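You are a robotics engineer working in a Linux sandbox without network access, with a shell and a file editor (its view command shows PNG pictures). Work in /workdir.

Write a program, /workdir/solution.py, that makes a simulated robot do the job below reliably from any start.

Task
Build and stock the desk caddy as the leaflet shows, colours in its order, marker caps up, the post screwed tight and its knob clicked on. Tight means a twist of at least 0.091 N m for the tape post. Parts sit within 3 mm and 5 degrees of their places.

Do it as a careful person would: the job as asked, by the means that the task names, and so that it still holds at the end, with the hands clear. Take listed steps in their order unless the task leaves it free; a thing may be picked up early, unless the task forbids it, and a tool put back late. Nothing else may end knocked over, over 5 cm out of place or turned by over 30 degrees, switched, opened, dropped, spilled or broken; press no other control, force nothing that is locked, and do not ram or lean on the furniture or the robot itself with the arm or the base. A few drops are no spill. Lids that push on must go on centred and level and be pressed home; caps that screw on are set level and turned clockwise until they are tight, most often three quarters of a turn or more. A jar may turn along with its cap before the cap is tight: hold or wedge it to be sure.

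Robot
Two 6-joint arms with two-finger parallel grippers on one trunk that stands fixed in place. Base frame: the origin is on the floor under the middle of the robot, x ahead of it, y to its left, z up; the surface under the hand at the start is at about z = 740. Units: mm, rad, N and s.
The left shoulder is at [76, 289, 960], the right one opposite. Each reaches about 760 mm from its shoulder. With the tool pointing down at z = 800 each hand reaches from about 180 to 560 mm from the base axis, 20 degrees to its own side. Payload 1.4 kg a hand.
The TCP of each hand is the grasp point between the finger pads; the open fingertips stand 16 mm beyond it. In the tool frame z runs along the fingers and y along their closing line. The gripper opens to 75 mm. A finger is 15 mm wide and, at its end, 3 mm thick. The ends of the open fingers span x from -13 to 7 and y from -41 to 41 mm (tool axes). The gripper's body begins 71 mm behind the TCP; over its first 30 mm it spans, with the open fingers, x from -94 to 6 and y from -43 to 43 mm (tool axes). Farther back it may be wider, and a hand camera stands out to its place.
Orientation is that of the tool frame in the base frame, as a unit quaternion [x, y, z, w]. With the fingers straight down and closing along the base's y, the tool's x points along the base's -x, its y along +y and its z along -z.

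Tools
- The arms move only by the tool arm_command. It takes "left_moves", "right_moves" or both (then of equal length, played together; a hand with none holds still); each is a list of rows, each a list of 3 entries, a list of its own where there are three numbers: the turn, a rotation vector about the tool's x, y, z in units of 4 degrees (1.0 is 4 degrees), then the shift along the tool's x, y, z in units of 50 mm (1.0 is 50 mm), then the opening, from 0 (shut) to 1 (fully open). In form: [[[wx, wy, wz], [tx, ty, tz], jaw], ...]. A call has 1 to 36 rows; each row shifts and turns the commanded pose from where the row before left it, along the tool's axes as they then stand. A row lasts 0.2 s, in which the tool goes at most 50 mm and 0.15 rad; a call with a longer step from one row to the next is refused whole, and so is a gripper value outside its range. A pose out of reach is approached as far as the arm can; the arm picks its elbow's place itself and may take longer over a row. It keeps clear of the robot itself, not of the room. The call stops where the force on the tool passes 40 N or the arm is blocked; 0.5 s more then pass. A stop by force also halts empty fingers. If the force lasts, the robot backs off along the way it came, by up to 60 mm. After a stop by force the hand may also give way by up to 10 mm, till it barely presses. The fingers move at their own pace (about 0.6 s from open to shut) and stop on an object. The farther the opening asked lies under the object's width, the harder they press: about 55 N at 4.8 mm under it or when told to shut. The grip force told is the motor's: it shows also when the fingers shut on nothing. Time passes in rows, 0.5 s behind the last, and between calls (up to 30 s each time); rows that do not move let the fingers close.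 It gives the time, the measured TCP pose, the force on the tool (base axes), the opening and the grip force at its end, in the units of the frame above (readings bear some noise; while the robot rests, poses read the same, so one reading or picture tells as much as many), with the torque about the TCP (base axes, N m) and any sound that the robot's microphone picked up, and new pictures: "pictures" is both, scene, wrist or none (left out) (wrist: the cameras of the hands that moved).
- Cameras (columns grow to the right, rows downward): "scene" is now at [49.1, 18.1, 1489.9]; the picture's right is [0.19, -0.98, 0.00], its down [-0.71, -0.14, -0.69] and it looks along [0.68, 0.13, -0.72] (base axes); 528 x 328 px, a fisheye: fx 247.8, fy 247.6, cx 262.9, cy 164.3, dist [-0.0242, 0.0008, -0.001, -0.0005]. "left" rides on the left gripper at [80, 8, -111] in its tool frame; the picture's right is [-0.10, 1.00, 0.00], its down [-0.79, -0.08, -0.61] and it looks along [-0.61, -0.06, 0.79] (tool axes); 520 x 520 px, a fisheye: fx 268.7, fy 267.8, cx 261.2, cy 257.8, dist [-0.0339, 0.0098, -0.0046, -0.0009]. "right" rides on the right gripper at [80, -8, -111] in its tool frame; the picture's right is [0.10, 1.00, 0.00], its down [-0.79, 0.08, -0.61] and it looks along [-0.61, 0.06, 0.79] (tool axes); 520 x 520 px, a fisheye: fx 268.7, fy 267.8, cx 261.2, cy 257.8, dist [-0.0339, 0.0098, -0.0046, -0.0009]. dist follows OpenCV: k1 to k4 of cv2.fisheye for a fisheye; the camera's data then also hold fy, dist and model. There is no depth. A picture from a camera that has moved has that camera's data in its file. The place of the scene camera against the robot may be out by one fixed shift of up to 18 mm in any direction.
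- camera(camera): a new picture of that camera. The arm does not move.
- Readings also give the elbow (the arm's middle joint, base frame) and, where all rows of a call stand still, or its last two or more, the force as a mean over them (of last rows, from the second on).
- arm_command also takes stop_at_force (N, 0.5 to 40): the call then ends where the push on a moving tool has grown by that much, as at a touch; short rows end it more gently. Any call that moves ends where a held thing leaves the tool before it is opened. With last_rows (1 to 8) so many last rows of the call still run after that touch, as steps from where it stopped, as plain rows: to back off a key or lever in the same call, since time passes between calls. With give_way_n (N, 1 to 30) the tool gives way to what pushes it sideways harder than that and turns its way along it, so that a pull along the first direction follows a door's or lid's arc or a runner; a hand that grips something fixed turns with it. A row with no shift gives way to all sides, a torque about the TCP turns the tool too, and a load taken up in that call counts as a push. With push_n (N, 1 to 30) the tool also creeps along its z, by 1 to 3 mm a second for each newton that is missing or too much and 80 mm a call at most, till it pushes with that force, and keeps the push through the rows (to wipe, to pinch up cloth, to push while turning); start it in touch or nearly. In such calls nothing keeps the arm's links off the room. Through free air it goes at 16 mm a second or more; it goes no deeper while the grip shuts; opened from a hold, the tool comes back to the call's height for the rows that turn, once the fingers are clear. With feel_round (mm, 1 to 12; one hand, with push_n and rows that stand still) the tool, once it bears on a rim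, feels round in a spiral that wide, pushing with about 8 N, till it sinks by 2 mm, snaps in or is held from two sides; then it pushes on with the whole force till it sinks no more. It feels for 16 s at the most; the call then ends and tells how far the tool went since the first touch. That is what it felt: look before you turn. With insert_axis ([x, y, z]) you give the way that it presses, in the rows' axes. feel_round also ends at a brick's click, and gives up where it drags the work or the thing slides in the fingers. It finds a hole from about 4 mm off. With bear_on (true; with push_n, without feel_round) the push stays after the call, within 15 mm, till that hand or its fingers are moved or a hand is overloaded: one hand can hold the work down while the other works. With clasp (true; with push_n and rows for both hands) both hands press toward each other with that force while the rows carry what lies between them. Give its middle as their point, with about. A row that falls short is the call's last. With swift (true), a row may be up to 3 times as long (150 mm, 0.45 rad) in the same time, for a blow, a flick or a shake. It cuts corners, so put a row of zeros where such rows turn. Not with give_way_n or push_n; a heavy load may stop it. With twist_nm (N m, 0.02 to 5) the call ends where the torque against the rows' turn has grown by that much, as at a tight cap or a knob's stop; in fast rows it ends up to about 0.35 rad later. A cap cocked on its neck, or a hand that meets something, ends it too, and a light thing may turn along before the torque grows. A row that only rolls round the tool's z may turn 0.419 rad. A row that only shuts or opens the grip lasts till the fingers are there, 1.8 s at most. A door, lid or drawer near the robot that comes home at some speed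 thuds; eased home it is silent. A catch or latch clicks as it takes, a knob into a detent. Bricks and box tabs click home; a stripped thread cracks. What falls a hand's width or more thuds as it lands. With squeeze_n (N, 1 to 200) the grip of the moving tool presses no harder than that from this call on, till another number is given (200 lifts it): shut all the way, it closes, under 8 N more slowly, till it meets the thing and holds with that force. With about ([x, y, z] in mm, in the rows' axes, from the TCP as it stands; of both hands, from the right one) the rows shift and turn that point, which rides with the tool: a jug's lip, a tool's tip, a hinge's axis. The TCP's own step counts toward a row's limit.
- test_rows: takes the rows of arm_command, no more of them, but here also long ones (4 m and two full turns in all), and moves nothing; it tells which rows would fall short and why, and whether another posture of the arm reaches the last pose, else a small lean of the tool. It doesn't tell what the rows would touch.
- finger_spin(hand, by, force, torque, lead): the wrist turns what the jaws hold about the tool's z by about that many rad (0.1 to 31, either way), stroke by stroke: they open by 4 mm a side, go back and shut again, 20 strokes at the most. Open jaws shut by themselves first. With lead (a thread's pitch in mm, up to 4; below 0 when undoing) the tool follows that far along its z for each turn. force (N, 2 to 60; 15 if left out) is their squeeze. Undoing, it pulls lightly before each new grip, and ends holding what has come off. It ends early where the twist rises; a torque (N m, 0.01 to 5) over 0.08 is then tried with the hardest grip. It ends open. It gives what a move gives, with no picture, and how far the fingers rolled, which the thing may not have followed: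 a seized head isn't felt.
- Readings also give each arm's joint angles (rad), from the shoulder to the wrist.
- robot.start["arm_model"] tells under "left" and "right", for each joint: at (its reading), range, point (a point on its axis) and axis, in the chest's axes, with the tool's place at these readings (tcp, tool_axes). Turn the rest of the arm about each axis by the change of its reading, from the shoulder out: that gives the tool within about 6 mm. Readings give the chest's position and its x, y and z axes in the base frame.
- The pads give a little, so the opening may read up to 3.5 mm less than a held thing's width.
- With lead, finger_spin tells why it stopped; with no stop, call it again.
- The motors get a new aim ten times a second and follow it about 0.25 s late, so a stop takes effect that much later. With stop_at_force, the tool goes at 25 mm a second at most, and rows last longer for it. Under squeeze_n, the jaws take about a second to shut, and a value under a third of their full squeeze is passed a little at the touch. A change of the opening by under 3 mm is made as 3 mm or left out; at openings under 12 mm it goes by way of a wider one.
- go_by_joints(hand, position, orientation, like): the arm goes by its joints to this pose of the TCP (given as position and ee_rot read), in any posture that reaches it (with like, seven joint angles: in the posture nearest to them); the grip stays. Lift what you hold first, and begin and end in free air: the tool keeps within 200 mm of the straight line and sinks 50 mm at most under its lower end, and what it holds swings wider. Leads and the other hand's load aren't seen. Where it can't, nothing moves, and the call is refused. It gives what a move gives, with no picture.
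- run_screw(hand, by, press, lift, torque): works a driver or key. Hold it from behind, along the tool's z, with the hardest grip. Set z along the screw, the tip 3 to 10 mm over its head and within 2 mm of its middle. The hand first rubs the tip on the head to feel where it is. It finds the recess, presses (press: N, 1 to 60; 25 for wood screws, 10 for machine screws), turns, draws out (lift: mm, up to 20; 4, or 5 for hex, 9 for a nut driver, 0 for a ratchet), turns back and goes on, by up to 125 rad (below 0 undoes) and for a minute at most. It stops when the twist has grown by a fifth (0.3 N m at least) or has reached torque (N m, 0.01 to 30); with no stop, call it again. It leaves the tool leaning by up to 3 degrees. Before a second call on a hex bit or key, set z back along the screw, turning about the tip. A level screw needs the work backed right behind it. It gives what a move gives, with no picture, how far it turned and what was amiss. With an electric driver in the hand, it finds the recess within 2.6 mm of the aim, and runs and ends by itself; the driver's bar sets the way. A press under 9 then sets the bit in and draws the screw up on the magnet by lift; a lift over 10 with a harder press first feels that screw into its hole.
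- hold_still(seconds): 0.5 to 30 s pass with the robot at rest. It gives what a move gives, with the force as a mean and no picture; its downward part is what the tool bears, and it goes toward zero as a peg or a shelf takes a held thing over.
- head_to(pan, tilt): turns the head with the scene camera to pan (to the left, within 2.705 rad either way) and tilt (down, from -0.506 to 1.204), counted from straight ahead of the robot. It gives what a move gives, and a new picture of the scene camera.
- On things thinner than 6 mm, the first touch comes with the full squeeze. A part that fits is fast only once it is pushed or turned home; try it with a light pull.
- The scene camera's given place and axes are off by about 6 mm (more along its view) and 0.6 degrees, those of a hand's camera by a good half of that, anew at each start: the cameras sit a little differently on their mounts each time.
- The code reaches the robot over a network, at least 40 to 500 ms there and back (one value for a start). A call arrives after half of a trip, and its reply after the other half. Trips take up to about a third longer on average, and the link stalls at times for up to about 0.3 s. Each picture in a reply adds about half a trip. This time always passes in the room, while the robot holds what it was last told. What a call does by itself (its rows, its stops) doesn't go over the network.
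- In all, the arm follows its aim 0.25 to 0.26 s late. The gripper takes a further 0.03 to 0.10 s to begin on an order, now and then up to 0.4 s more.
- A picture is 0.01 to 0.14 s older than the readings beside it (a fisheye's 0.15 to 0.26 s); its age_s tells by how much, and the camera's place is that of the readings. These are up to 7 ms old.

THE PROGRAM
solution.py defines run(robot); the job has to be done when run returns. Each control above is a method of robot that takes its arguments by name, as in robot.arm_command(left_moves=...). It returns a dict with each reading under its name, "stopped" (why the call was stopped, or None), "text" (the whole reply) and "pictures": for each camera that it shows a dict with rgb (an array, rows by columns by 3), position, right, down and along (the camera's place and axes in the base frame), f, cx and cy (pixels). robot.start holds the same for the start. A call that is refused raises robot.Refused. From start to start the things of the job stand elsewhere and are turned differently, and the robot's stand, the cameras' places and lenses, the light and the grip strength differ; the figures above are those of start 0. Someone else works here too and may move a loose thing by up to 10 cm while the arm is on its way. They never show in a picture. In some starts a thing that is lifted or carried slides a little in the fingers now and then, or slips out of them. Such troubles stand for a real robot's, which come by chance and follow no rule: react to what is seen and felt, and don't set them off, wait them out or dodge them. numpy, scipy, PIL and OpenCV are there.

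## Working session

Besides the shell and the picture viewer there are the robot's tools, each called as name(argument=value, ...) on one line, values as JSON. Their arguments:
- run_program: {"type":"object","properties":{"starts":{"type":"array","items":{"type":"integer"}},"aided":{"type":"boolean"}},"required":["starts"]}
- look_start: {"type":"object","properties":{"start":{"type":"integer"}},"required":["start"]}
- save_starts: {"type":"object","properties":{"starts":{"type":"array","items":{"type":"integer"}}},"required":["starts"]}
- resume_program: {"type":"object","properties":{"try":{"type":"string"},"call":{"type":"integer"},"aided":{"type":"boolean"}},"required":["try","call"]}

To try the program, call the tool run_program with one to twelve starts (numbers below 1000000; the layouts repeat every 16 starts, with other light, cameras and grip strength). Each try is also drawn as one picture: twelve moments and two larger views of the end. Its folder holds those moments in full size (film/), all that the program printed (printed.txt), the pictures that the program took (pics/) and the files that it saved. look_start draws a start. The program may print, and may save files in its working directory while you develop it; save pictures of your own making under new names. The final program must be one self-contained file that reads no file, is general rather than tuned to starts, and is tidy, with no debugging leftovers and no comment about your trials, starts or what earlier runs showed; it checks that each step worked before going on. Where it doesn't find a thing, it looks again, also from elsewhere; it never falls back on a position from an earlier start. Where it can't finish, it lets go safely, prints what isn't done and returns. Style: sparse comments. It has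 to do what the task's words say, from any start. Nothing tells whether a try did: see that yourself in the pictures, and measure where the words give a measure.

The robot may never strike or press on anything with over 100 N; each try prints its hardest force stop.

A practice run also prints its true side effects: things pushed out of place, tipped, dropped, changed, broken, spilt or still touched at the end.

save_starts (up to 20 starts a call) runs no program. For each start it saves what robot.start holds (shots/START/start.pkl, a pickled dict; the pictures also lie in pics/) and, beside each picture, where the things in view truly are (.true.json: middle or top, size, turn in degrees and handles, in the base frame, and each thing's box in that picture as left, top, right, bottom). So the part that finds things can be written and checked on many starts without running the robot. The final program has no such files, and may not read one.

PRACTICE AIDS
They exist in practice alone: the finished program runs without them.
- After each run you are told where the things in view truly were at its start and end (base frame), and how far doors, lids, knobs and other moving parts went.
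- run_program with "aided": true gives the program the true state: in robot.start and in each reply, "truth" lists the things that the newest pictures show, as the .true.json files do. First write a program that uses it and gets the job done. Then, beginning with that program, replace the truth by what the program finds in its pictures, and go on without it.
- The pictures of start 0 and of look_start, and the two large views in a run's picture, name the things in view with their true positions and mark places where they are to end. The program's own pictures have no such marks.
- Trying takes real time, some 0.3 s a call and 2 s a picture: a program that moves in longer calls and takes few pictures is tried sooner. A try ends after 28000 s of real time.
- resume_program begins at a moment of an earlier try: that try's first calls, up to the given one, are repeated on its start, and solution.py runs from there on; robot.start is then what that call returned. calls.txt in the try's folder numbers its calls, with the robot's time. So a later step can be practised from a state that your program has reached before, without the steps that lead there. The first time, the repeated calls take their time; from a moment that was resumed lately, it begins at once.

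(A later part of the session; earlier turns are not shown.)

```bash
cd /workdir/dev/src; cat i_rig.py j_lookout.py
```

```text
# ---------------------------------------------------------------- the robot

HEAD_TILT = 1.05


class Trouble(Exception):
    """A step has not worked; it may be tried again."""


def tool_pose(side, place, yaw=0.0, lean=0.0, roll=0.0):
    """A pose of the left hand, or its mirror image for the right: turned, leaning forward and rolled by so many degrees."""
    return frame(np.multiply(place, (1, side, 1)), rot(Z, side * yaw * DEG) @ rot(Y, -lean * DEG) @ rot(X, -side * roll * DEG) @ DOWN)


ASIDE = ((190, 500, 1010), 50)


class Rig:
    """Moves the arms and takes pictures, keeping the estimate up to date."""

    def __init__(self, robot):
        self.robot, self.world = robot, World()
        self.arms = [Arm(self.world, name, robot.start) for name in ("left", "right")]
        self.head, self.synced, self.sounds = None, set(), []

    def call(self, tool, **arguments):
        reply = getattr(self.robot, tool)(**arguments)
        odd(tool, reply); record(self, tool, reply)  #D
        for arm in self.arms:
            arm.read(reply)
        if reply["stopped"]:
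            for arm in self.arms:
                if arm.name + "_moves" in arguments:
                    self.lose_command(arm)
        for arm in self.arms:
            if arm.held and (arm.width < arm.grasp.width / 2 - 1 or "left the tool" in str(reply["stopped"]) and arm.name + "_moves" in arguments):
                thing, arm.held = arm.held, None
                thing.parent, thing.local, thing.known = None, thing.pose(), False
                raise Trouble(f"the {thing} has slipped out of the hand")
        return reply

    def lose_command(self, arm):
        """After a stop the robot goes on from about where the hand is."""
        arm.command = linkage(arm.side, arm.q)[0]
        self.synced.discard(arm)

    def other(self, arm):
        return self.arms[arm is self.arms[0]]

    def look(self, arm=None):
        """Takes in a picture of a hand's camera, or of the head's."""
        if arm:
            reply = self.call("arm_command", **{arm.name + "_moves": arm.rows([arm.command])}, pictures="wrist")
            picture = Picture(reply["pictures"][arm.name], arm.camera)
        else:
            data = self.call("head_to", pan=0, tilt=HEAD_TILT)["pictures"]["scene"]
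            self.head = self.head or Body(self.world, "camera", None, None, camera_pose(data), loose(11, 11, 0.6, 0.6))
            picture = Picture(data, self.head)
        snap(self, picture)  #D
        self.world.look(picture)
        show(self, picture)  #D
        return picture

    def sync(self, arm):
        """Makes the commanded pose known again; the hand has to be in free air."""
        if arm not in self.synced:
            here = linkage(arm.side, np.clip(arm.q, JOINT_LOW + 0.01, JOINT_HIGH - 0.01))[0]
            try:
                self.call("go_by_joints", hand=arm.name, position=here[:3, 3].tolist(),
                          orientation=Rotation.from_matrix(here[:3, :3]).as_quat().tolist())
                arm.command = here
                self.synced.add(arm)
            except self.robot.Refused as e:
                note("sync refused", e)  #D
                pass

    def play(self, arm, rows, **options):
        """Runs rows; False if the robot has stopped them."""
        for i in range(0, len(rows), 36):
            if self.call("arm_command", **{arm.name + "_moves": rows[i:i + 36]}, **options)["stopped"]:
                return False
        return True

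    def follow(self, arm, qs, free=True):
        """Takes the joints through a series of angles, one row each."""
        done = self.play(arm, arm.rows(arm.lead(qs)) + arm.rows([arm.command]))
        if done and free and np.abs(arm.aim - arm.q).max() > 0.06:
            note("SHORT", (arm.aim - arm.q) * 1000)  #D
            self.lose_command(arm)
            arm.berth += 4
            return False
        if done and free:
            arm.learn()
        return done

    def trace(self, arm, tools, free=True):
        return self.follow(arm, arm.joints_to(np.array(tools))[0], free)

    def line(self, arm, tool, stride=12.0, free=True):
        """Moves the tool straight to a pose."""
        start = arm.pose()
        step = twist(inverse(start) @ tool)
        count = int(max(norm(step[:3]), 250 * norm(step[3:])) / stride) + 1
        return self.trace(arm, [blend(start, tool, t) for t in np.append(np.arange(1, count) / count, (1 - 0.3 / count, 1))], free)

    def settle(self, arm, tool):
        for tolerance in (1.3, 1.3, 3.5):
            if not self.line(arm, tool, 8):
                break
            if norm(arm.pose()[:3, 3] - tool[:3, 3]) < tolerance:
                return
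        raise Trouble(f"the {arm.name} hand has met something")

    def bodies(self, arm):
        """The convex bodies that go with a hand as it moves."""
        load = carried(arm.held, arm.held.local) if arm.held else []
        return hand_solids(arm.width if arm.held else max(arm.width, arm.jaw)) + load

    def travel(self, arm, tool):
        """Takes the tool to a pose, round everything in the way."""
        self.sync(arm)
        goal, other = arm.joints_to(tool)[0], self.other(arm)
        path = plan_path(arm, goal, self.bodies(arm))
        if path is None and not self.is_aside(other):
            self.step_aside(other)
            path = plan_path(arm, goal, self.bodies(arm))
        if path is None:
            raise Trouble(f"no free way for the {arm.name} hand")
        if not self.follow(arm, np.r_[path[:-1], [0.25 * np.r_[[arm.angles()], path][-2] + 0.75 * goal, goal]]):
            raise Trouble(f"the {arm.name} hand was stopped on its way")

    def is_aside(self, arm):
        return norm(arm.pose()[:3, 3] - tool_pose(arm.side, *ASIDE)[:3, 3]) < 40

    def step_aside(self, arm):
        if not self.is_aside(arm):
            self.sync(arm)
            path = plan_path(arm, arm.joints_to(tool_pose(arm.side, *ASIDE))[0], self.bodies(arm))
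            if path is None or not self.follow(arm, path):
                raise Trouble(f"the {arm.name} hand can't get out of the way")

    def set_jaw(self, arm, opening, squeeze=200):
        arm.jaw = float(opening)
        self.play(arm, arm.rows([arm.command] * (5 if squeeze < 200 else 2)), squeeze_n=squeeze)

    def relax(self, arm):
        """Takes the command back to where the hand is, so that it presses on nothing."""
        arm.push = np.zeros(6)
        self.play(arm, arm.rows([linkage(arm.side, arm.q + arm.trim)[0]]))
# ---------------------------------------------------------------- keeping track of things

SURVEY = (((340, 430, 960), 10, 0, 0), ((470, 400, 960), -15, 22, 10), ((440, 170, 990), 15, 20, -10), ((330, 170, 950), -35, 0, 0))
LANDMARKS = ("leaflet", "base", "long rack", "cross rack", "marker rack", "plate")
IN_RACK = loose(0.5, 0.1, 0.5, 0.3)
RACKS = {
    "long wall": ("long rack", "teal", grid([0], LONG_RACK, [RACK_FLOOR]), 11.3),
    "cross wall": ("cross rack", "cream", grid([0], CROSS_RACK, [RACK_FLOOR]), 11.0),
    "marker": ("marker rack", MARKER_COLOURS, grid(MARKER_RACK, [0], [RACK_FLOOR]), 30.3),
}


class Site(namedtuple("Site", "parent local entries")):
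    """A place for a thing, on another or on the table, and the heights over it at which the thing has to find its way in."""

    def pose(self):
        return self.local if self.parent is None else self.parent.pose() @ self.local

    def turned(self, symmetry):
        return self._replace(local=self.local @ symmetry)

    def error(self, thing):
        """How far a thing is from here, in mm and degrees."""
        offsets = inverse(self.pose() @ SYMMETRIES[thing.kind]) @ thing.pose()
        offset = offsets[np.argmax(offsets[:, 0, 0])]
        tilt = angle_between(offset[:3, 2], Z) if len(offsets) > 2 else norm(rotvec(offset[:3, :3]))
        return norm(apply(offset, thing.shape.centre) - thing.shape.centre), tilt / DEG

    def holds(self, thing, mm=3.0, degrees=5.0):
        return thing.known and np.all(np.less(self.error(thing), (mm, degrees)))


def seen(thing):
    """Whether the last picture shows a thing beyond doubt. Shade hides colours, but a groove has the edges of a wall."""
    match = thing.match
    return match is not None and match.fits and (match.colour > 0.08 or match.edges > 0.6 and thing.kind != "long wall")


class Lookout(Rig):
    def __init__(self, robot):
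        super().__init__(robot)
        add, self.berths = self.world.add, {}
        for kind, colour in (("leaflet", "white"), ("base", "wood"), ("plate", "wood"), ("post", "wood"), ("knob", "teal"),
                             *[("memo", MEMO_COLOURS)] * 2, *[("roll", ROLL_COLOURS + ("grey",))] * 4):
            add(kind, colour)
        for kind, (rack, colour, places, depth) in RACKS.items():
            rack = add(rack, "grey")
            self.berths[kind] = [Site(rack, frame(place) @ turn, (depth,)) for place in places for turn in SPINS[::12 if kind == "long wall" else 24]]
            for place in places:
                add(kind, colour, rack, frame(place), IN_RACK).site = Site(rack, frame(place), (depth,))
        self.base = self.things("base")[0]

    def things(self, kind, colour=None):
        return [thing for thing in self.world.things if thing.kind == kind and colour in (None, thing.colour)]

    def survey(self):
        for arm in self.arms:
            self.step_aside(arm)
        pictures = [self.look()]
        search = Search(self.world, pictures)
        for kind in LANDMARKS:
            search.find(self.things(kind), USUAL_RESTS[kind])
        self.world.look(pictures[0])
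        for arm in self.arms:
            for view, arm.jaw in zip(SURVEY, (FULL_OPENING, 35, 35, FULL_OPENING)):
                self.travel(arm, tool_pose(arm.side, *view))
                pictures.append(self.look(arm))
            self.step_aside(arm)
        search = Search(self.world, pictures)
        for kind in LANDMARKS + ("memo", "knob", "post", "roll"):
            if not all(thing.known for thing in self.things(kind)):
                search.find(self.things(kind), USUAL_RESTS[kind])
        for wall in self.things("long wall"):
            search.choose(wall, [wall.local, wall.local @ SPINS[12]])
        for kind, colours in (("roll", ROLL_COLOURS), ("memo", MEMO_COLOURS), ("marker", MARKER_COLOURS)):
            search.name_colours([thing for thing in self.things(kind) if thing.known], colours)

    def views(self, point, count):
        """Free hands, and poses in which their cameras see a place from different sides."""
        turns = np.array([tool_pose(1, (0, 0, 0), yaw, lean) for yaw in range(-180, 180, 20) for lean in (0, 20, 40)])
        options = []
        for arm in self.arms:
            if not arm.held:
                eye = arm.camera.local[:3, 3]
                tools = np.concatenate([shifted(turns, point - apply(turns, eye + far * unit((-0.3, 0, 0.95)))) for far in (270, 340)])
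                eases, qs = ease(arm, tools)
                use = np.flatnonzero((eases > 0.1) & (tools[:, 2, 3] > TABLE + 140))
                gaps = Obstacles(arm, other_arm=False).gaps(qs[use], hand_solids(FULL_OPENING)) if len(use) else []
                options += [(eases[i] - norm(apply(tools[i], eye) - point) / 150, arm, tools[i], unit(apply(tools[i], eye) - point))
                            for i, gap in zip(use, gaps) if gap > 20]
        chosen = []
        for _ in range(count if options else 0):
            chosen.append(max(options, key=lambda o: o[0] + 3 * min((norm(o[3] - c[3]) for c in chosen), default=0)))
        return sorted([view[1:3] for view in chosen], key=lambda view: view[0].side)

    def inspect(self, point, count=3):
        pictures = []
        for arm, tool in self.views(point, count):
            arm.jaw = FULL_OPENING
            self.travel(arm, tool)
            pictures.append(self.look(arm))
        return pictures

    def find_again(self, thing, sites=()):
        """Looks for a thing that is not where it was: first near there, then all over the table."""
        last = np.append(thing.centre()[:2], TABLE + 20)
        sites = [*sites, *self.berths.get(thing.kind, [])]
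        rests = USUAL_RESTS.get(thing.kind, []) + OTHER_RESTS.get(thing.kind, [])
        pictures = []
        for points, area in (([last], (last[:2] - 150, last[:2] + 150)), (grid((300, 520), (-420, -140, 140, 420), [TABLE]), WORK_AREA)):
            for point in points:
                pictures += self.inspect(point, 3 if len(points) == 1 else 1)
            for arm in self.arms:
                self.step_aside(arm)
            pictures.append(self.look())
            search = Search(self.world, pictures)
            search.find([thing], rests, area, [site.pose() for site in sites if site.parent.known])
            note("find again", thing, np.array(search.last), thing.known and thing.pose()[:3])  #D
            if thing.known:
                for site in sites:
                    if site.holds(thing):
                        thing.put(site.parent, site.local, loose(1, 1.5, 1.5, 1.5))
                        thing.site = site
                return
        raise Trouble(f"the {thing} is nowhere to be seen")
```

```bash
cd /workdir/dev/src; cat k_handler.py l_job.py
```

```text
# ---------------------------------------------------------------- taking, carrying and setting down

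SQUEEZE = {"long wall": 200, "cross wall": 200, "plate": 30, "post": 200, "knob": 200, "roll": 15, "memo": 15, "marker": 20}
SPARE, OVER, HOVER = 12.0, 4.0, 14.0
Plan = namedtuple("Plan", "score arm thing grasp stopover")


def circling(count, radius, per_turn=8):
    a = np.arange(count) * 2 * np.pi / per_turn
    return np.c_[np.cos(a), np.sin(a)] * np.reshape(radius, (-1, 1))


class Handler(Lookout):
    def lift_of(self, thing):
        """How far a thing has to be lifted to be free."""
        return 25 + (thing.site.entries[0] if thing.site and thing.parent is thing.site.parent else 0)

    def source(self, arm, thing):
        return Station(arm, thing, thing.pose(), self.lift_of(thing))

    def target(self, arm, thing, site):
        return Station(arm, thing, site.pose(), site.entries[0] + OVER + HOVER, SPARE)

    def stopovers(self, thing):
        """Free places where a thing can stand to be taken anew, the best first."""
        obstacles = Obstacles(self.arms[0], thing.family(), other_arm=False).points
        spots = grid(np.arange(270, 520, 30), np.arange(-440, 441, 40))
        room = cKDTree(obstacles[obstacles[:, 2] < TABLE + 100, :2]).query(spots)[0] - norm(thing.shape.points[:, :2]).max()
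        merit = np.minimum(room, 70) - 0.2 * np.abs(np.min([norm(spots - shoulder(side)[:2]) for side in (1, -1)], 0) - 320)
        sites = [site for site in self.berths.get(thing.kind, []) if not any(site.holds(t, 10, 200) for t in self.things(thing.kind))]
        for _ in range(8 * (thing.kind not in RACKS)):
            i = np.argmax(merit)
            if room[i] > 20:
                turns = np.arange(0, np.pi, np.pi / 4)[:1 if len(SYMMETRIES[thing.kind]) > 2 else 4]
                sites += [Site(None, flat(*spots[i], TABLE, turn), (0.0,)) for turn in turns]
            merit[norm(spots - spots[i]) < 90] = -np.inf
        return sites

    def plan(self, things, site, grasps):
        """The best way to get one of some like things to a site: in one go, or else by way of a stopover."""
        loaded = [arm for arm in self.arms if arm.held in things]
        plans = []
        for arm, thing in product(self.arms, () if loaded else things):
            score, grasp = best_grasp([self.source(arm, thing), self.target(arm, thing, site)], grasps)
            plans.append(Plan(score, arm, thing, grasp, None))
        if not any(plan.grasp for plan in plans):
            for thing in [arm.held for arm in loaded] or things:
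                sources, targets = [self.source(arm, thing) for arm in self.arms], [self.target(arm, thing, site) for arm in self.arms]
                for stopover in self.stopovers(thing):
                    onward = max(best_grasp([Station(t.arm, thing, stopover.pose(), 25 + stopover.entries[0]), t], grasps)[0] for t in targets)
                    for arm, source in zip(self.arms, sources):
                        if not loaded or arm.held:
                            stations = [self.target(arm, thing, stopover)] + [source] * (not loaded)
                            score, grasp = best_grasp(stations, [self.hold_of(arm)] if loaded else GRASPS[thing.kind])
                            way = norm(stopover.pose()[:2, 3] - [thing.pose()[:2, 3], site.pose()[:2, 3]]).sum()
                            plans.append(Plan(score + max(onward, -5) - way / 600, arm, thing, grasp, stopover))
        plans = [plan for plan in plans if plan.grasp]
        if not plans:
            raise Trouble(f"no hand can bring the {things[0]}")
        return max(plans, key=lambda plan: plan.score)

    def hold_of(self, arm):
        return arm.grasp._replace(tool=inverse(arm.held.local))

    def fetch(self, things, site, grasps):
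        """Gets one of some like things into a hand so that it can go to a site; gives the hand, and the site turned to suit it."""
        for _ in range(5):
            for arm in self.arms:
                if arm.held in things and any(arm.grasp is grasp for grasp in grasps):
                    reach = self.target(arm, arm.held, site).reach(self.hold_of(arm))
                    if reach:
                        return arm, site.turned(reach.symmetry)
            _, arm, thing, grasp, stopover = plan = self.plan(things, site, grasps)
            note("plan", thing, arm.name, plan.score, "lean", np.degrees(np.arccos(-grasp.tool[2, 2])), grasp.tool[:3, 3], stopover and stopover.pose()[:3, 3])  #D
            if not arm.held:
                self.pick(arm, thing, grasp)
            reach = stopover and self.target(arm, thing, stopover).reach(self.hold_of(arm))
            if reach:
                self.lower(arm, stopover.turned(reach.symmetry))
                self.release(arm, stopover.turned(reach.symmetry))
        raise Trouble(f"the {things[0]} can't be had the right way")

    def sight(self, arm, thing, spread):
        """Checks in a new picture where a thing is."""
        root = thing.root()
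        root.loosen(spread)
        picture = self.look(arm)
        if thing.match and not seen(thing):
            root.loosen(loose(10, 1, 0, 8))
            self.world.look(picture)
        note("  sight", thing, thing.match)  #D
        if not seen(thing):
            lost = thing if seen(root) else root
            lost.known = False
            raise Trouble(f"the {lost} is not where it was")

    def pick(self, arm, thing, grasp):
        lift = self.lift_of(thing)
        self.grab(arm, thing, grasp)
        self.line(arm, shifted(arm.pose(), lift * Z), 8)
        self.loosen_grip(arm, 1.5)
        self.look(arm)
        note("  held", thing.match, "width", arm.width, twist(thing.local @ grasp.tool) / loose(1, 1, 1, 1))  #D

    def grab(self, arm, thing, grasp, lift=None):
        reach = self.source(arm, thing).reach(grasp)
        thing.local = thing.local @ reach.symmetry
        self.step_aside(self.other(arm))
        arm.jaw = grasp.opening
        self.travel(arm, shifted(reach.tool, max(32, self.lift_of(thing)) * Z))
        self.sight(arm, thing, loose(4, 0.5, 0, 3))
        self.line(arm, shifted(thing.pose() @ grasp.tool, 12 * Z), 8)
        self.sight(arm, thing, loose(0.7, 0.3, 0, 0.3))
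        self.settle(arm, thing.pose() @ grasp.tool)
        note("  at grasp", twist(inverse(thing.pose() @ grasp.tool) @ arm.pose()) / loose(1, 1, 1, 1))  #D
        self.set_jaw(arm, 0, SQUEEZE[thing.kind])
        note("  width", arm.width, "grip", arm.grip)  #D
        if not -4.2 < arm.width - grasp.width < 2.5:
            self.set_jaw(arm, grasp.opening)
            thing.known = False
            raise Trouble(f"the {thing} is not in the grip")
        local = inverse(arm.pose()) @ thing.pose()
        pad = apply(local, apply(grasp.tool, PAD))
        local = shifted(turned(local, np.cross(local[:3, :3] @ grasp.tool[:3, 1], Y), pad), -pad[1] * Y)
        thing.root().loosen(loose(2, 0, 0, 1.5))
        thing.put(arm, local, np.zeros(6))
        arm.held, arm.grasp = thing, grasp

    def loosen_grip(self, arm, scale):
        """Allows for a held thing having slid and turned between the pads."""
        thing = arm.held
        root = adjoint(frame(PAD - thing.local[:3, 3])) * scale * (1, 0.15, 1, 0.25 * DEG, 1.5 * DEG, 0.25 * DEG)
        self.world.covariance[thing.at, thing.at] += root @ root.T

    def offset(self, arm, site):
        """The pose of the held thing in the axes of its site."""
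        return inverse(site.pose()) @ arm.held.pose()

    def guide(self, arm, site, offsets):
        """Moves the held thing through poses that are given in the axes of its site."""
        if not self.trace(arm, site.pose() @ np.array(offsets) @ inverse(arm.held.local), free=False):
            raise Trouble(f"the {arm.held} has met something")

    def approach(self, arm, site, offset):
        """Brings the held thing to a pose over its site, by sight."""
        thing = arm.held
        self.travel(arm, site.pose() @ shifted(offset, HOVER * Z) @ inverse(thing.local))
        for scale in (1, 0.15):
            self.loosen_grip(arm, 2 * scale)
            if site.parent:
                self.sight(arm, site.parent, scale * loose(4, 1, 0.1, 3))
            else:
                self.look(arm)
            note("  approach", thing.match, twist(inverse(offset) @ self.offset(arm, site)) / loose(1, 1, 1, 1), "grip", twist(thing.local @ arm.grasp.tool) / loose(1, 1, 1, 1))  #D
            self.line(arm, site.pose() @ offset @ inverse(thing.local), 6)
        note("  ready", twist(inverse(offset) @ self.offset(arm, site)) / loose(1, 1, 1, 1))  #D

    def report(self, arm, site, tag):  #D
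        note("  " + tag, twist(self.offset(arm, site)) / loose(1, 1, 1, 1), "force", arm.force)  #D

    def descend(self, arm, site, height):
        """Takes the held thing straight down to a height over its site, in stages."""
        now = self.offset(arm, site)[2, 3]
        for stage in np.array_split(np.append(np.arange(now - 4, height, -4), height), int(abs(now - height) / 22) + 1):
            self.guide(arm, site, [frame(z * Z) for z in stage])
            if self.offset(arm, site)[2, 3] > max(stage[-1], 0) + 5:
                raise Trouble(f"the {arm.held} is held up")

    def enter(self, arm, site, entry, stance=np.eye(4), point=np.zeros(3)):
        """Lowers a point of the held thing past a height, circling so that it finds its way."""
        aim = np.zeros(2)
        for radius in (1.3, 1.3, 2, 2, 3, 3):
            offsets = aim + circling(17, radius * np.sin(np.linspace(0.3, np.pi, 17)))
            self.guide(arm, site, [shifted(stance, (*xy, z)) for xy, z in zip(offsets, np.linspace(entry + 2, entry - 6, 17))])
            miss = apply(self.offset(arm, site), point) - apply(stance, point)
            note("  entry", entry, miss, arm.force)  #D
            if miss[2] < entry - 2.5:
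                return
            aim = np.clip(aim - 0.5 * miss[:2], -4, 4)
        raise Trouble(f"the {arm.held} does not go in")

    def lower(self, arm, site, press=3.5):
        """Takes the held thing to a site and lowers it in."""
        self.approach(arm, site, frame((site.entries[0] + OVER) * Z))
        for entry in site.entries:
            if self.offset(arm, site)[2, 3] > entry + 7:
                self.descend(arm, site, entry + 2)
            if entry:
                self.enter(arm, site, entry)
        self.descend(arm, site, -press)
        self.report(arm, site, "down")  #D

    def check_seat(self, arm, site):
        if site.parent:
            site.parent.loosen(loose(3, 0, 0, 1.5))
        self.loosen_grip(arm, 1.5)
        self.look(arm)
        self.report(arm, site, "seen")  #D
        if not site.holds(arm.held, 3.5, 4):
            raise Trouble(f"the {arm.held} does not sit right")

    def release(self, arm, site):
        thing = arm.held
        self.relax(arm)
        arm.held, thing.site = None, site
        thing.put(site.parent, site.local, loose(1, 1.5, 1, 1) if site.parent else loose(1, 0.15, 0.1, 1))
        thing.root().loosen(loose(2, 0, 0, 1))
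        self.set_jaw(arm, min(FULL_OPENING, arm.grasp.width + SPARE))
        self.line(arm, shifted(arm.pose(), 40 * Z), 8)
        self.sight(arm, thing, loose(0.5, 0, 0, 0.3))
        note("  released", twist(inverse(site.pose()) @ thing.pose()) / loose(1, 1, 1, 1))  #D

    def recover(self):
        """Takes the hands out of touch with whatever they were working on."""
        for arm in self.arms:
            if arm.pose()[2, 3] < TABLE + 210 and not self.is_aside(arm):
                self.relax(arm)
                low = apply(arm.held.pose(), arm.held.shape.points)[:, 2].min() if arm.held else arm.pose()[2, 3] - 16
                tools = np.array([shifted(arm.pose(), h * Z) for h in np.arange(0, max(TABLE + 100 - low, 20), 6)])
                self.trace(arm, tools[:1 + np.cumprod(ease(arm, tools[1:])[0] > -0.15).sum()], free=False)
# ---------------------------------------------------------------- the job

PLATE_X, PLATE_Z = GROOVE_X + (SLOTS[2] + SLOTS[3]) / 2, GROOVE_FLOOR + WALL_TOP - 6.3
Step = namedtuple("Step", "kind colour site insert")


class Job(Handler):
    def __init__(self, robot):
        super().__init__(robot)
        self.placed = []

    def install(self, step):
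        for attempt in range(8):
            try:
                things = [thing for thing in self.things(step.kind, step.colour) if thing not in self.placed]
                for thing in [self.base] + [t.root() for t in things] + things:
                    if not thing.known:
                        self.find_again(thing, [step.site] * (thing in things))
                grasps = SCREWING if step.kind == "post" else GRASPS[step.kind]
                arm, site = self.fetch(things, step.site, grasps)
                thing = arm.held
                step.insert(arm, site)
                self.release(arm, site)
                if not site.holds(thing):
                    raise Trouble(f"the {thing} does not sit right")
                self.placed.append(thing)
                return
            except Trouble as trouble:
                note("TROUBLE", trouble)  #D
                self.recover()
        raise Trouble(f"the {step.kind} is not in its place")

    def corner_first(self, arm, site):
        """Sets one corner of a long wall into its groove, slides it to the end and lets the rest follow."""
        depth = site.entries[0]
        end = -np.sign(apply(inverse(arm.held.local), arm.camera.local[:3, 3])[0])

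        def cornered(inward, aside, height, tilt):
            return shifted(turned(np.eye(4), end * tilt * DEG * Y, 93.5 * end * X), (-end * inward, aside, height))
        self.approach(arm, site, cornered(5, 0, depth + OVER, 3.5))
        self.enter(arm, site, depth, cornered(5, 0, 0, 3.5), 93.5 * end * X)
        self.guide(arm, site, [cornered(inward, 0, -0.5, 3.5) for inward in np.linspace(4, -2.5, 6)]
                   + [cornered(-2.5 + 2.5 * t, 0.8 * np.sin(8 * np.pi * t), -3 * t, 3.5 * (1 - t)) for t in np.linspace(0, 1, 25)])
        self.report(arm, site, "level")  #D
        self.check_seat(arm, site)

    def straight_in(self, arm, site):
        self.lower(arm, site)
        self.check_seat(arm, site)

    def screw_on(self, arm, site):
        pass

    def click_on(self, arm, site):
        pass

    def steps(self):
        def at(x, y, z, *entries, yaw=0.0):
            return Site(self.base, flat(x, y, z, yaw), entries)
        far_first = sorted((GROOVE_Y, -GROOVE_Y), key=lambda y: -apply(self.base.pose(), y * Y)[0])
        steps = [Step("long wall", None, at(GROOVE_X, y, GROOVE_FLOOR, BASE_TOP - GROOVE_FLOOR), self.corner_first) for y in far_first]
        steps += [Step("cross wall", None, at(GROOVE_X + x, 0, BASE_TOP, 50.8, 25.6, yaw=np.pi / 2), self.straight_in) for x in SLOTS]
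        steps += [Step("plate", None, at(PLATE_X, 0, PLATE_Z, 21.3, 13, 6.3), self.straight_in), Step("post", None, at(STUD_X, 0, BASE_TOP, 12.5), self.screw_on)]
        for i, colour in enumerate(ROLL_COLOURS):
            above = POST_LENGTH - i * ROLL_HEIGHT
            steps.append(Step("roll", colour, at(STUD_X, 0, BASE_TOP + i * ROLL_HEIGHT, above + 10, above), self.straight_in))
        steps.append(Step("knob", None, at(STUD_X, 0, BASE_TOP + POST_LENGTH, 10), self.click_on))
        steps += [Step("memo", colour, at(GROOVE_X + (a + b) / 2, 0, BASE_TOP, 65.8), self.straight_in) for colour, a, b in zip(MEMO_COLOURS, SLOTS, SLOTS[1:])]
        return steps + [Step("marker", colour, at(PLATE_X + x, 0, BASE_TOP, 60.5), self.straight_in) for colour, x in zip(MARKER_COLOURS, HOLES)]
```

```bash
cd /workdir; cat runs/028_start14/log.txt | tail -50; ls runs/028_start14 | head -30; ls runs; cat dev/ov.py; cat dev/z.py; cat dev/t5.py
```

```text
[248]   held <e0.68 c0.10 s0.85 n122> width 41.00 (2.4 -0.1 0.1 -0.1 0.3 0.0)
[250]   sight base <e0.86 c0.86 s0.65 n509>
[250]   approach <e0.84 c0.22 s0.84 n121> (-1.0 0.9 13.4 0.1 0.1 0.2) grip (2.3 -0.2 0.3 -0.3 0.4 0.0)
[252]   sight base <e0.85 c0.84 s0.64 n506>
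[252]   approach <e0.90 c0.22 s0.86 n124> (-0.0 1.3 1.7 0.3 -0.1 0.2) grip (2.3 -0.2 0.3 -0.2 0.5 0.0)
[253]   ready (0.7 0.3 -1.0 -0.0 -0.1 -0.1)
[254]   entry 20.20 (-0.4 0.1 15.5) (-3.2 -3.3 0.8)
[255]   down (0.1 0.5 1.9 -0.0 0.2 -0.1) force (2.9 2.7 5.4)
[256]   seen (-1.0 0.4 2.9 -0.2 0.8 0.0) force (2.6 1.3 4.6)
[260]   sight white roll <e0.92 c0.34 s0.80 n115>
[260]   released (0.3 0.7 2.2 0.1 0.1 -0.0)
[260] === checkpoint white
[260] plan knob right 2.00 lean 0.00 (0.0 0.0 18.5) None
[262]   sight knob <e0.72 c0.73 s0.83 n100>
[264]   sight knob <e0.58 c0.80 s0.83 n97>
[267]   at grasp (-0.1 1.7 2.4 -0.3 0.0 0.1)
[268]   width 36.80 grip 52.60
[270]   held <e0.74 c0.80 s0.63 n73> width 36.80 (-2.5 0.1 0.9 0.0 1.5 0.0)
[270] === checkpoint knob held
[272]   sight base <e0.89 c0.92 s0.92 n686>
[272]   approach <e0.92 c0.76 s0.62 n73> (0.6 0.0 10.5 -0.1 -0.1 0.2) grip (-3.2 0.2 2.1 0.1 1.8 0.0)
[274]   sight base <e0.90 c0.91 s0.89 n662>
[274]   approach <e0.86 c0.86 s0.63 n73> (-0.3 -0.8 -2.0 -0.4 -0.2 -0.3) grip (-3.2 0.2 2.1 0.1 1.6 0.0)
[275]   ready (-0.4 -1.1 -3.9 -0.2 0.0 -0.0)
[275] === checkpoint over
[276]   entry 10 (0.3 1.1 2.4) (-1.9 -0.8 0.1)
[277]   down (-0.2 0.3 2.7 0.0 0.0 0.0) force (-3.8 -0.9 -0.7)
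[278]   seen (0.4 0.5 2.9 0.0 -0.3 -0.0) force (-3.2 -2.1 -1.1)
[278] === checkpoint on
[279]   press 3 (1.1 -0.0 -0.5 0.0 -0.5 -0.0) force (0.8 0.6 1.9)
[279] , tilt: [0.0, 1.052] (-3.0 5.0 3.0)
[280]   press 6 (1.1 -0.6 -3.7 0.0 -0.6 -0.1) force (-0.1 0.0 4.4)
[280] , tilt: [0.0, 1.052] (2.0 0.0 5.0)
[281]   press 9 (1.3 -1.0 -4.7 -0.3 -0.5 -0.1) force (1.3 0.7 6.3)
[281] , tilt: [0.0, 1.052] (-5.0 8.0 3.0)
[282]   press 12 (1.0 -1.6 -5.3 -0.4 -0.5 -0.1) force (-2.1 -2.4 9.4)
[282] , tilt: [0.0, 1.052] (-8.0 8.0 2.0)
[283]   press 15 (0.9 -1.2 -6.1 -0.3 -0.5 -0.1) force (4.3 3.1 12.8)
[283] , tilt: [0.0, 1.052] (-14.0 6.0 6.0)
[284]   press 18 (1.2 -1.5 -7.0 -0.4 -0.5 -0.1) force (1.3 1.1 15.7)
[284] , tilt: [0.0, 1.052] (-13.0 10.0 -1.0)
[285]   press 21 (0.9 -2.2 -8.2 -0.7 -0.4 -0.1) force (-1.5 -1.3 17.2)
[285] , tilt: [0.0, 1.052] (-13.0 -2.0 1.0)
[286] ODD {'heard': 'snap'}
[286]   press 24 (0.8 -2.7 -10.2 -0.8 -0.4 -0.1) force (2.6 2.4 19.9)
[286] , tilt: [0.0, 1.052]
heard: snap (-30.0 15.0 5.0)
[287]   press 28 (0.5 -3.8 -11.5 -1.1 -0.4 -0.1) force (-0.4 0.6 23.2)
[287] , tilt: [0.0, 1.052] (-20.0 4.0 2.0)
[289]   seen (0.5 0.7 -3.8 0.2 1.6 -0.2) force (-5.4 -4.1 0.7)
calls.txt
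ck_0196.pkl
ck_0218.pkl
ck_0239.pkl
ck_0260.pkl
ck_0270.pkl
ck_0275.pkl
ck_0278.pkl
film
film.png
log.txt
ov
pics
printed.txt
solution.py
stiff.pkl
002_start6
003_start6
004_start6
005_start22
005_start6
006_start6
007_start6
008_start0
008_start6
009_start0
010_start16
010_start17
010_start18
010_start19
010_start20
010_start21
010_start23
010_start24
010_start25
010_start26
010_start27
010_start28
011_start22
011_start29
011_start30
011_start31
012_start6
013_start14
014_start14
015_start14
016_start14
017_start14
018_start14
019_start14
020_start16
020_start18
020_start21
020_start30
021_start14
022_start14
023_start14
023_start6
024_start14
024_start2
025_start14
026_start14
027_start14
028_start14
import sys,cv2,numpy as np,glob
d=glob.glob(f'/workdir/runs/{int(sys.argv[1]):03d}_*')[0]
if len(sys.argv)>2 and sys.argv[2][0]=='s': d=glob.glob(f'/workdir/runs/{int(sys.argv[1]):03d}_start{sys.argv.pop(2)[1:]}')[0]
ims=[]
for a in sys.argv[2:]:
    full=a.endswith('f'); im=cv2.imread(f'{d}/ov/{int(a.rstrip("f")):04d}.jpg')
    im=cv2.resize(im,(640,640*im.shape[0]//im.shape[1]),interpolation=cv2.INTER_AREA) if full or im.shape[0]!=1040 else im[260:900,200:840]
    im=np.ascontiguousarray(np.pad(im,((0,640-im.shape[0]),(0,0),(0,0)))); cv2.putText(im,a,(5,20),0,0.7,(0,255,255),2); ims.append(im)
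n=min(3,len(ims)) if len(ims)!=4 else 2
while len(ims)%n: ims.append(ims[0]*0)
cv2.imwrite('/workdir/tmp/a.png',np.vstack([np.hstack(ims[i:i+n]) for i in range(0,len(ims),n)]))
from lib import *
def crop(w,pic,t,half,k,over=True,gam=0.7):
    u=pic.project(t.centre()); box=(u[0]-half,u[1]-half,u[0]+half,u[1]+half)
    return draw(w,pic,[t] if over else [],k=k,box=box,gam=gam)
if __name__=='__main__':
    run,kind,half,k=int(sys.argv[1]),sys.argv[2],int(sys.argv[3]),int(sys.argv[4]); ims=[]
    for c in sys.argv[5:]:
        w,pic=unsnap(run,int(c)); w.look(pic)
        t=min([t for t in w.things if kind in str(t)],key=lambda t:norm(t.centre()-pic.eye)); print(c,t,fmt(t.match),t.centre())
        ims.append(crop(w,pic,t,half,k))
    save(tile(ims,min(4,len(ims))),'../tmp/a.png')
from lib import *
def load(s):
    L=survey_log(s); start=L[-1][2]; w=World(); arms=[Arm(w,h,start) for h in ('left','right')]
    for a in arms: a.read(L[1][2])
    for k,c,kn,p,l in pickle.load(open(f'../tmp/lay{s%16}.pkl','rb')): w.add(k,c,None if p is None else w.things[p],l if kn else None)
    return w,arms
def steps(w):
    of=lambda k,c=None:[t for t in w.things if t.kind==k and c in (None,t.colour)]
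    base=of('base')[0]; px=GROOVE_X+(SLOTS[2]+SLOTS[3])/2
    out=[(of('long wall'),frame((GROOVE_X,y,GROOVE_FLOOR))) for y in sorted((25,-25),key=lambda y:-apply(base.pose(),(0,y,0))[0])]
    out+=[(of('cross wall'),flat(GROOVE_X+x,0,BASE_TOP,np.pi/2)) for x in SLOTS]
    out+=[(of('plate'),frame((px,0,58))),(of('post'),frame((STUD_X,0,BASE_TOP)))]
    out+=[(of('roll',c),frame((STUD_X,0,BASE_TOP+15*i))) for i,c in enumerate(ROLL_COLOURS)]
    out+=[(of('knob'),frame((STUD_X,0,BASE_TOP+POST_LENGTH)))]
    out+=[(of('memo',c),frame((GROOVE_X+(SLOTS[i]+SLOTS[i+1])/2,0,BASE_TOP))) for i,c in enumerate(MEMO_COLOURS)]
    out+=[(of('marker',c),frame((px+x,0,BASE_TOP))) for x,c in zip(HOLES,MARKER_COLOURS)]
    return base,out
if __name__=='__main__':
  for s in map(int,sys.argv[1:]):
    w,arms=load(s); base,S=steps(w); q=[]; t0=time.time()
    for things,local in S:
        goal=base.pose()@local; best=(-np.inf,None,None,None); things=[t for t in things if t.parent is not base]
        for t in things:
            for a in arms:
                sc,g=best_grasp([Station(a,t,t.pose(),45),Station(a,t,goal,45,12)],GRASPS[t.kind])
                if sc>best[0]: best=(sc,g,a,t)
        sc,g,a,t=best
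        if g is None:
            t=things[0]; f=lambda pose,sp:''.join(a.name[0] for a in arms if best_grasp([Station(a,t,pose,45,sp)],GRASPS[t.kind])[1])
            q.append('%s[%s>%s]'%(t.kind[:2].upper(),f(t.pose(),None),f(goal,12)))
        else: q.append('%s%s%.1f/%d'%(t.kind[:2],a.name[0].upper(),sc,np.degrees(np.arccos(-g.tool[2,2]))))
        t.parent,t.local=base,local
    print(s%16,base.pose()[:2,3].round(),'%.0fs'%(time.time()-t0),*q,flush=True)
```

```bash
cd /workdir; cat runs/026_start14/log.txt | tail -70; ls runs/026_start14 runs/016_start14 | head -60; ls tmp | head -80
```

```text
[69]   released (0.0 -0.2 0.2 -0.4 -0.3 0.0)
[69] left (-1.0 0.0 0.2 -1.2 0.0 1.0 0.0 0.0 -0.2 0.0 -1.0 58.9 0.0 0.0 0.0 1.0) 22
[71]   sight post <e0.72 c0.00 s0.94 n153>
[71] over post (106.4 0.3 16.0) <e0.72 c0.00 s0.94 n153> base (471.5 100.9) -101.47 F (-5.2 5.2 -1.0) M (-8.0 0.0 1.0) w 50.50 q6 1.73
[75] shut post (106.4 0.3 16.0) <e0.72 c0.00 s0.94 n153> base (471.5 100.9) -101.47 F (-0.8 1.4 -0.3) M (-10.0 1.0 0.0) w 25.50 q6 1.73
[76] turned post (106.4 0.3 16.0) <e0.72 c0.00 s0.94 n153> base (471.5 100.9) -101.47 F (-1.0 1.6 0.1) M (-5.0 -20.0 7.0) w 25.50 q6 -0.07
[76]    off (0.6 0.5 -0.7)
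[80]   sight post <e0.61 c0.00 s0.93 n147>
[80] back 0 post (106.3 0.2 14.6) <e0.61 c0.00 s0.93 n147> base (471.9 100.8) -101.45 F (-0.5 1.6 -0.6) M (-5.0 0.0 -5.0) w 50.50 q6 1.64
[80] === checkpoint 0
[84] shut post (106.3 0.2 14.6) <e0.61 c0.00 s0.93 n147> base (471.9 100.8) -101.45 F (-4.3 2.8 -0.3) M (-10.0 -7.0 2.0) w 25.50 q6 1.73
[85] turned post (106.3 0.2 14.6) <e0.61 c0.00 s0.93 n147> base (471.9 100.8) -101.45 F (3.8 -3.8 1.8) M (-1.0 -13.0 9.0) w 25.50 q6 -0.08
[85]    off (-0.5 -0.0 -1.9)
[89]   sight post <e0.71 c0.00 s0.93 n147>
[89] back 1 post (106.3 0.1 14.2) <e0.71 c0.00 s0.93 n147> base (472.4 99.9) -101.77 F (1.4 -1.5 -0.9) M (-1.0 3.0 -6.0) w 50.50 q6 1.64
[89] === checkpoint 1
[93] shut post (106.3 0.1 14.2) <e0.71 c0.00 s0.93 n147> base (472.4 99.9) -101.77 F (-7.7 6.0 0.0) M (-5.0 -5.0 1.0) w 25.50 q6 1.72
[94] turned post (106.3 0.1 14.2) <e0.71 c0.00 s0.93 n147> base (472.4 99.9) -101.77 F (-7.8 6.9 0.2) M (1.0 0.0 9.0) w 25.50 q6 -0.08
[94]    off (1.0 0.6 1.2)
[98]   sight post <e0.74 c0.00 s0.93 n147>
[98] back 2 post (106.2 0.1 13.8) <e0.74 c0.00 s0.93 n147> base (473.0 99.9) -101.58 F (-2.6 2.1 -0.4) M (-2.0 -4.0 -6.0) w 50.50 q6 1.64
[98] === checkpoint 2
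[102] shut post (106.2 0.1 13.8) <e0.74 c0.00 s0.93 n147> base (473.0 99.9) -101.58 F (4.7 -3.0 0.3) M (3.0 7.0 1.0) w 25.50 q6 1.72
[103] turned post (106.2 0.1 13.8) <e0.74 c0.00 s0.93 n147> base (473.0 99.9) -101.58 F (-0.7 2.2 -0.1) M (0.0 -1.0 7.0) w 25.50 q6 -0.07
[103]    off (0.0 0.3 -1.4)
[107]   sight post <e0.72 c0.00 s0.87 n137>
[107] back 3 post (106.2 0.0 13.5) <e0.72 c0.00 s0.87 n137> base (472.7 100.5) -101.87 F (-1.9 1.2 -0.5) M (-4.0 0.0 -4.0) w 50.50 q6 1.64
[107] === checkpoint 3
[111] shut post (106.2 0.0 13.5) <e0.72 c0.00 s0.87 n137> base (472.7 100.5) -101.87 F (5.4 -4.3 1.1) M (-1.0 13.0 0.0) w 25.50 q6 1.72
[112] turned post (106.2 0.0 13.5) <e0.72 c0.00 s0.87 n137> base (472.7 100.5) -101.87 F (-2.8 3.3 -0.2) M (-13.0 0.0 5.0) w 25.50 q6 -0.07
[112]    off (-0.2 -0.6 -1.3)
[116]   sight post <e0.64 c0.01 s0.87 n137>
[116] back 4 post (106.2 -0.1 13.2) <e0.64 c0.01 s0.87 n137> base (472.4 100.0) -102.30 F (-0.4 0.7 -0.5) M (-5.0 -1.0 -6.0) w 50.50 q6 1.63
[116] === checkpoint 4
[120] shut post (106.2 -0.1 13.2) <e0.64 c0.01 s0.87 n137> base (472.4 100.0) -102.30 F (4.1 -0.9 0.4) M (3.0 18.0 5.0) w 25.50 q6 1.71
[121] turned post (106.2 -0.1 13.2) <e0.64 c0.01 s0.87 n137> base (472.4 100.0) -102.30 F (-0.9 1.9 0.1) M (-2.0 2.0 7.0) w 25.50 q6 -0.08
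[121]    off (-0.8 0.7 0.5)
[125]   sight post <e0.64 c0.00 s0.87 n137>
[125] back 5 post (106.1 -0.2 12.9) <e0.64 c0.00 s0.87 n137> base (472.5 99.9) -102.37 F (-4.3 3.1 -0.6) M (-5.0 -2.0 -5.0) w 50.50 q6 1.62
[125] === checkpoint 5
[129] shut post (106.1 -0.2 12.9) <e0.64 c0.00 s0.87 n137> base (472.5 99.9) -102.37 F (1.5 -0.9 0.3) M (-9.0 -6.0 0.0) w 25.80 q6 1.71
[130] turned post (106.1 -0.2 12.9) <e0.64 c0.00 s0.87 n137> base (472.5 99.9) -102.37 F (2.0 -0.6 0.0) M (-2.0 -6.0 8.0) w 25.50 q6 -0.08
[130]    off (0.2 1.3 -2.0)
[134]   sight post <e0.66 c0.00 s0.87 n137>
[134] back 6 post (106.2 -0.2 12.7) <e0.66 c0.00 s0.87 n137> base (472.8 101.0) -102.64 F (-1.9 1.8 -1.5) M (-6.0 -6.0 -1.0) w 50.50 q6 1.62
[134] === checkpoint 6
[138] shut post (106.2 -0.2 12.7) <e0.66 c0.00 s0.87 n137> base (472.8 101.0) -102.64 F (-5.7 4.8 -1.6) M (-14.0 -8.0 -3.0) w 25.50 q6 1.71
[139] turned post (106.2 -0.2 12.7) <e0.66 c0.00 s0.87 n137> base (472.8 101.0) -102.64 F (-5.4 4.5 0.3) M (1.0 11.0 9.0) w 25.50 q6 -0.09
[139]    off (0.8 1.3 -0.1)
[143]   sight post <e0.66 c0.01 s0.75 n119>
[143] back 7 post (106.2 -0.3 12.4) <e0.66 c0.01 s0.75 n119> base (473.2 102.0) -102.64 F (-1.9 1.8 -0.9) M (-9.0 -1.0 -4.0) w 50.50 q6 1.61
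[143] === checkpoint 7
[147] shut post (106.2 -0.3 12.4) <e0.66 c0.01 s0.75 n119> base (473.2 102.0) -102.64 F (-5.5 5.7 0.0) M (-24.0 -12.0 0.0) w 25.50 q6 1.70
[148] turned post (106.2 -0.3 12.4) <e0.66 c0.01 s0.75 n119> base (473.2 102.0) -102.64 F (4.0 -3.2 0.6) M (-1.0 1.0 8.0) w 25.50 q6 -0.10
[148]    off (0.6 1.0 -1.5)
[152]   sight post <e0.79 c0.02 s0.76 n120>
[152] back 8 post (106.2 -0.4 12.1) <e0.79 c0.02 s0.76 n120> base (473.3 103.0) -103.00 F (4.1 -3.4 -0.7) M (-8.0 5.0 -6.0) w 50.50 q6 1.61
[152] === checkpoint 8
[156] shut post (106.2 -0.4 12.1) <e0.79 c0.02 s0.76 n120> base (473.3 103.0) -103.00 F (-0.3 0.2 -0.3) M (4.0 1.0 3.0) w 25.50 q6 1.69
[157] turned post (106.2 -0.4 12.1) <e0.79 c0.02 s0.76 n120> base (473.3 103.0) -103.00 F (-3.5 3.2 0.7) M (-6.0 -6.0 1.0) w 25.50 q6 -0.11
[157]    off (0.3 1.5 -1.1)
[161]   sight post <e0.71 c0.00 s0.76 n119>
[161] back 9 post (106.3 -0.4 11.8) <e0.71 c0.00 s0.76 n119> base (474.2 103.6) -103.10 F (0.3 -0.9 -0.2) M (-3.0 2.0 -7.0) w 50.50 q6 1.60
[161] === checkpoint 9
[165] shut post (106.3 -0.4 11.8) <e0.71 c0.00 s0.76 n119> base (474.2 103.6) -103.10 F (0.4 -0.5 0.5) M (-2.0 0.0 3.0) w 25.50 q6 1.69
[166] turned post (106.3 -0.4 11.8) <e0.71 c0.00 s0.76 n119> base (474.2 103.6) -103.10 F (3.7 -6.6 0.4) M (32.0 -9.0 48.0) w 25.20 q6 -0.06
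[166]    off (-16.7 -5.1 -2.7)
[170]   sight post <e0.75 c0.02 s0.76 n120>
[170] back 10 post (106.4 -0.4 11.6) <e0.75 c0.02 s0.76 n120> base (481.8 104.2) -119.95 F (-1.3 1.0 -0.9) M (-7.0 3.0 -8.0) w 50.20 q6 1.61
[170] === checkpoint 10
runs/016_start14:
calls.txt
ck_0023.pkl
ck_0063.pkl
ck_0083.pkl
ck_0105.pkl
ck_0128.pkl
ck_0152.pkl
ck_0175.pkl
ck_0208.pkl
film
film.png
log.txt
ov
pics
printed.txt
solution.py

runs/026_start14:
calls.txt
ck_0080.pkl
ck_0089.pkl
ck_0098.pkl
ck_0107.pkl
ck_0116.pkl
ck_0125.pkl
ck_0134.pkl
ck_0143.pkl
ck_0152.pkl
ck_0161.pkl
ck_0170.pkl
film
film.png
log.txt
ov
pics
printed.txt
solution.py
stiff.pkl
a.png
a0.png
a1.png
a67.png
a72.png
b.png
ba_008_start0.pkl
ba_008_start6.pkl
colours.pkl
lay0.pkl
lay1.pkl
lay10.pkl
lay11.pkl
lay12.pkl
lay13.pkl
lay14.pkl
lay15.pkl
lay2.pkl
lay3.pkl
lay4.pkl
lay5.pkl
lay6.pkl
lay7.pkl
lay8.pkl
lay9.pkl
o1
o2
sc16.png
sc17.png
sc18.png
sc19.png
sc20.png
sc21.png
sc22.png
sc23.png
sc24.png
sc25.png
sc26.png
sc27.png
sc28.png
sc29.png
sc30.png
sc31.png
truth.txt
```

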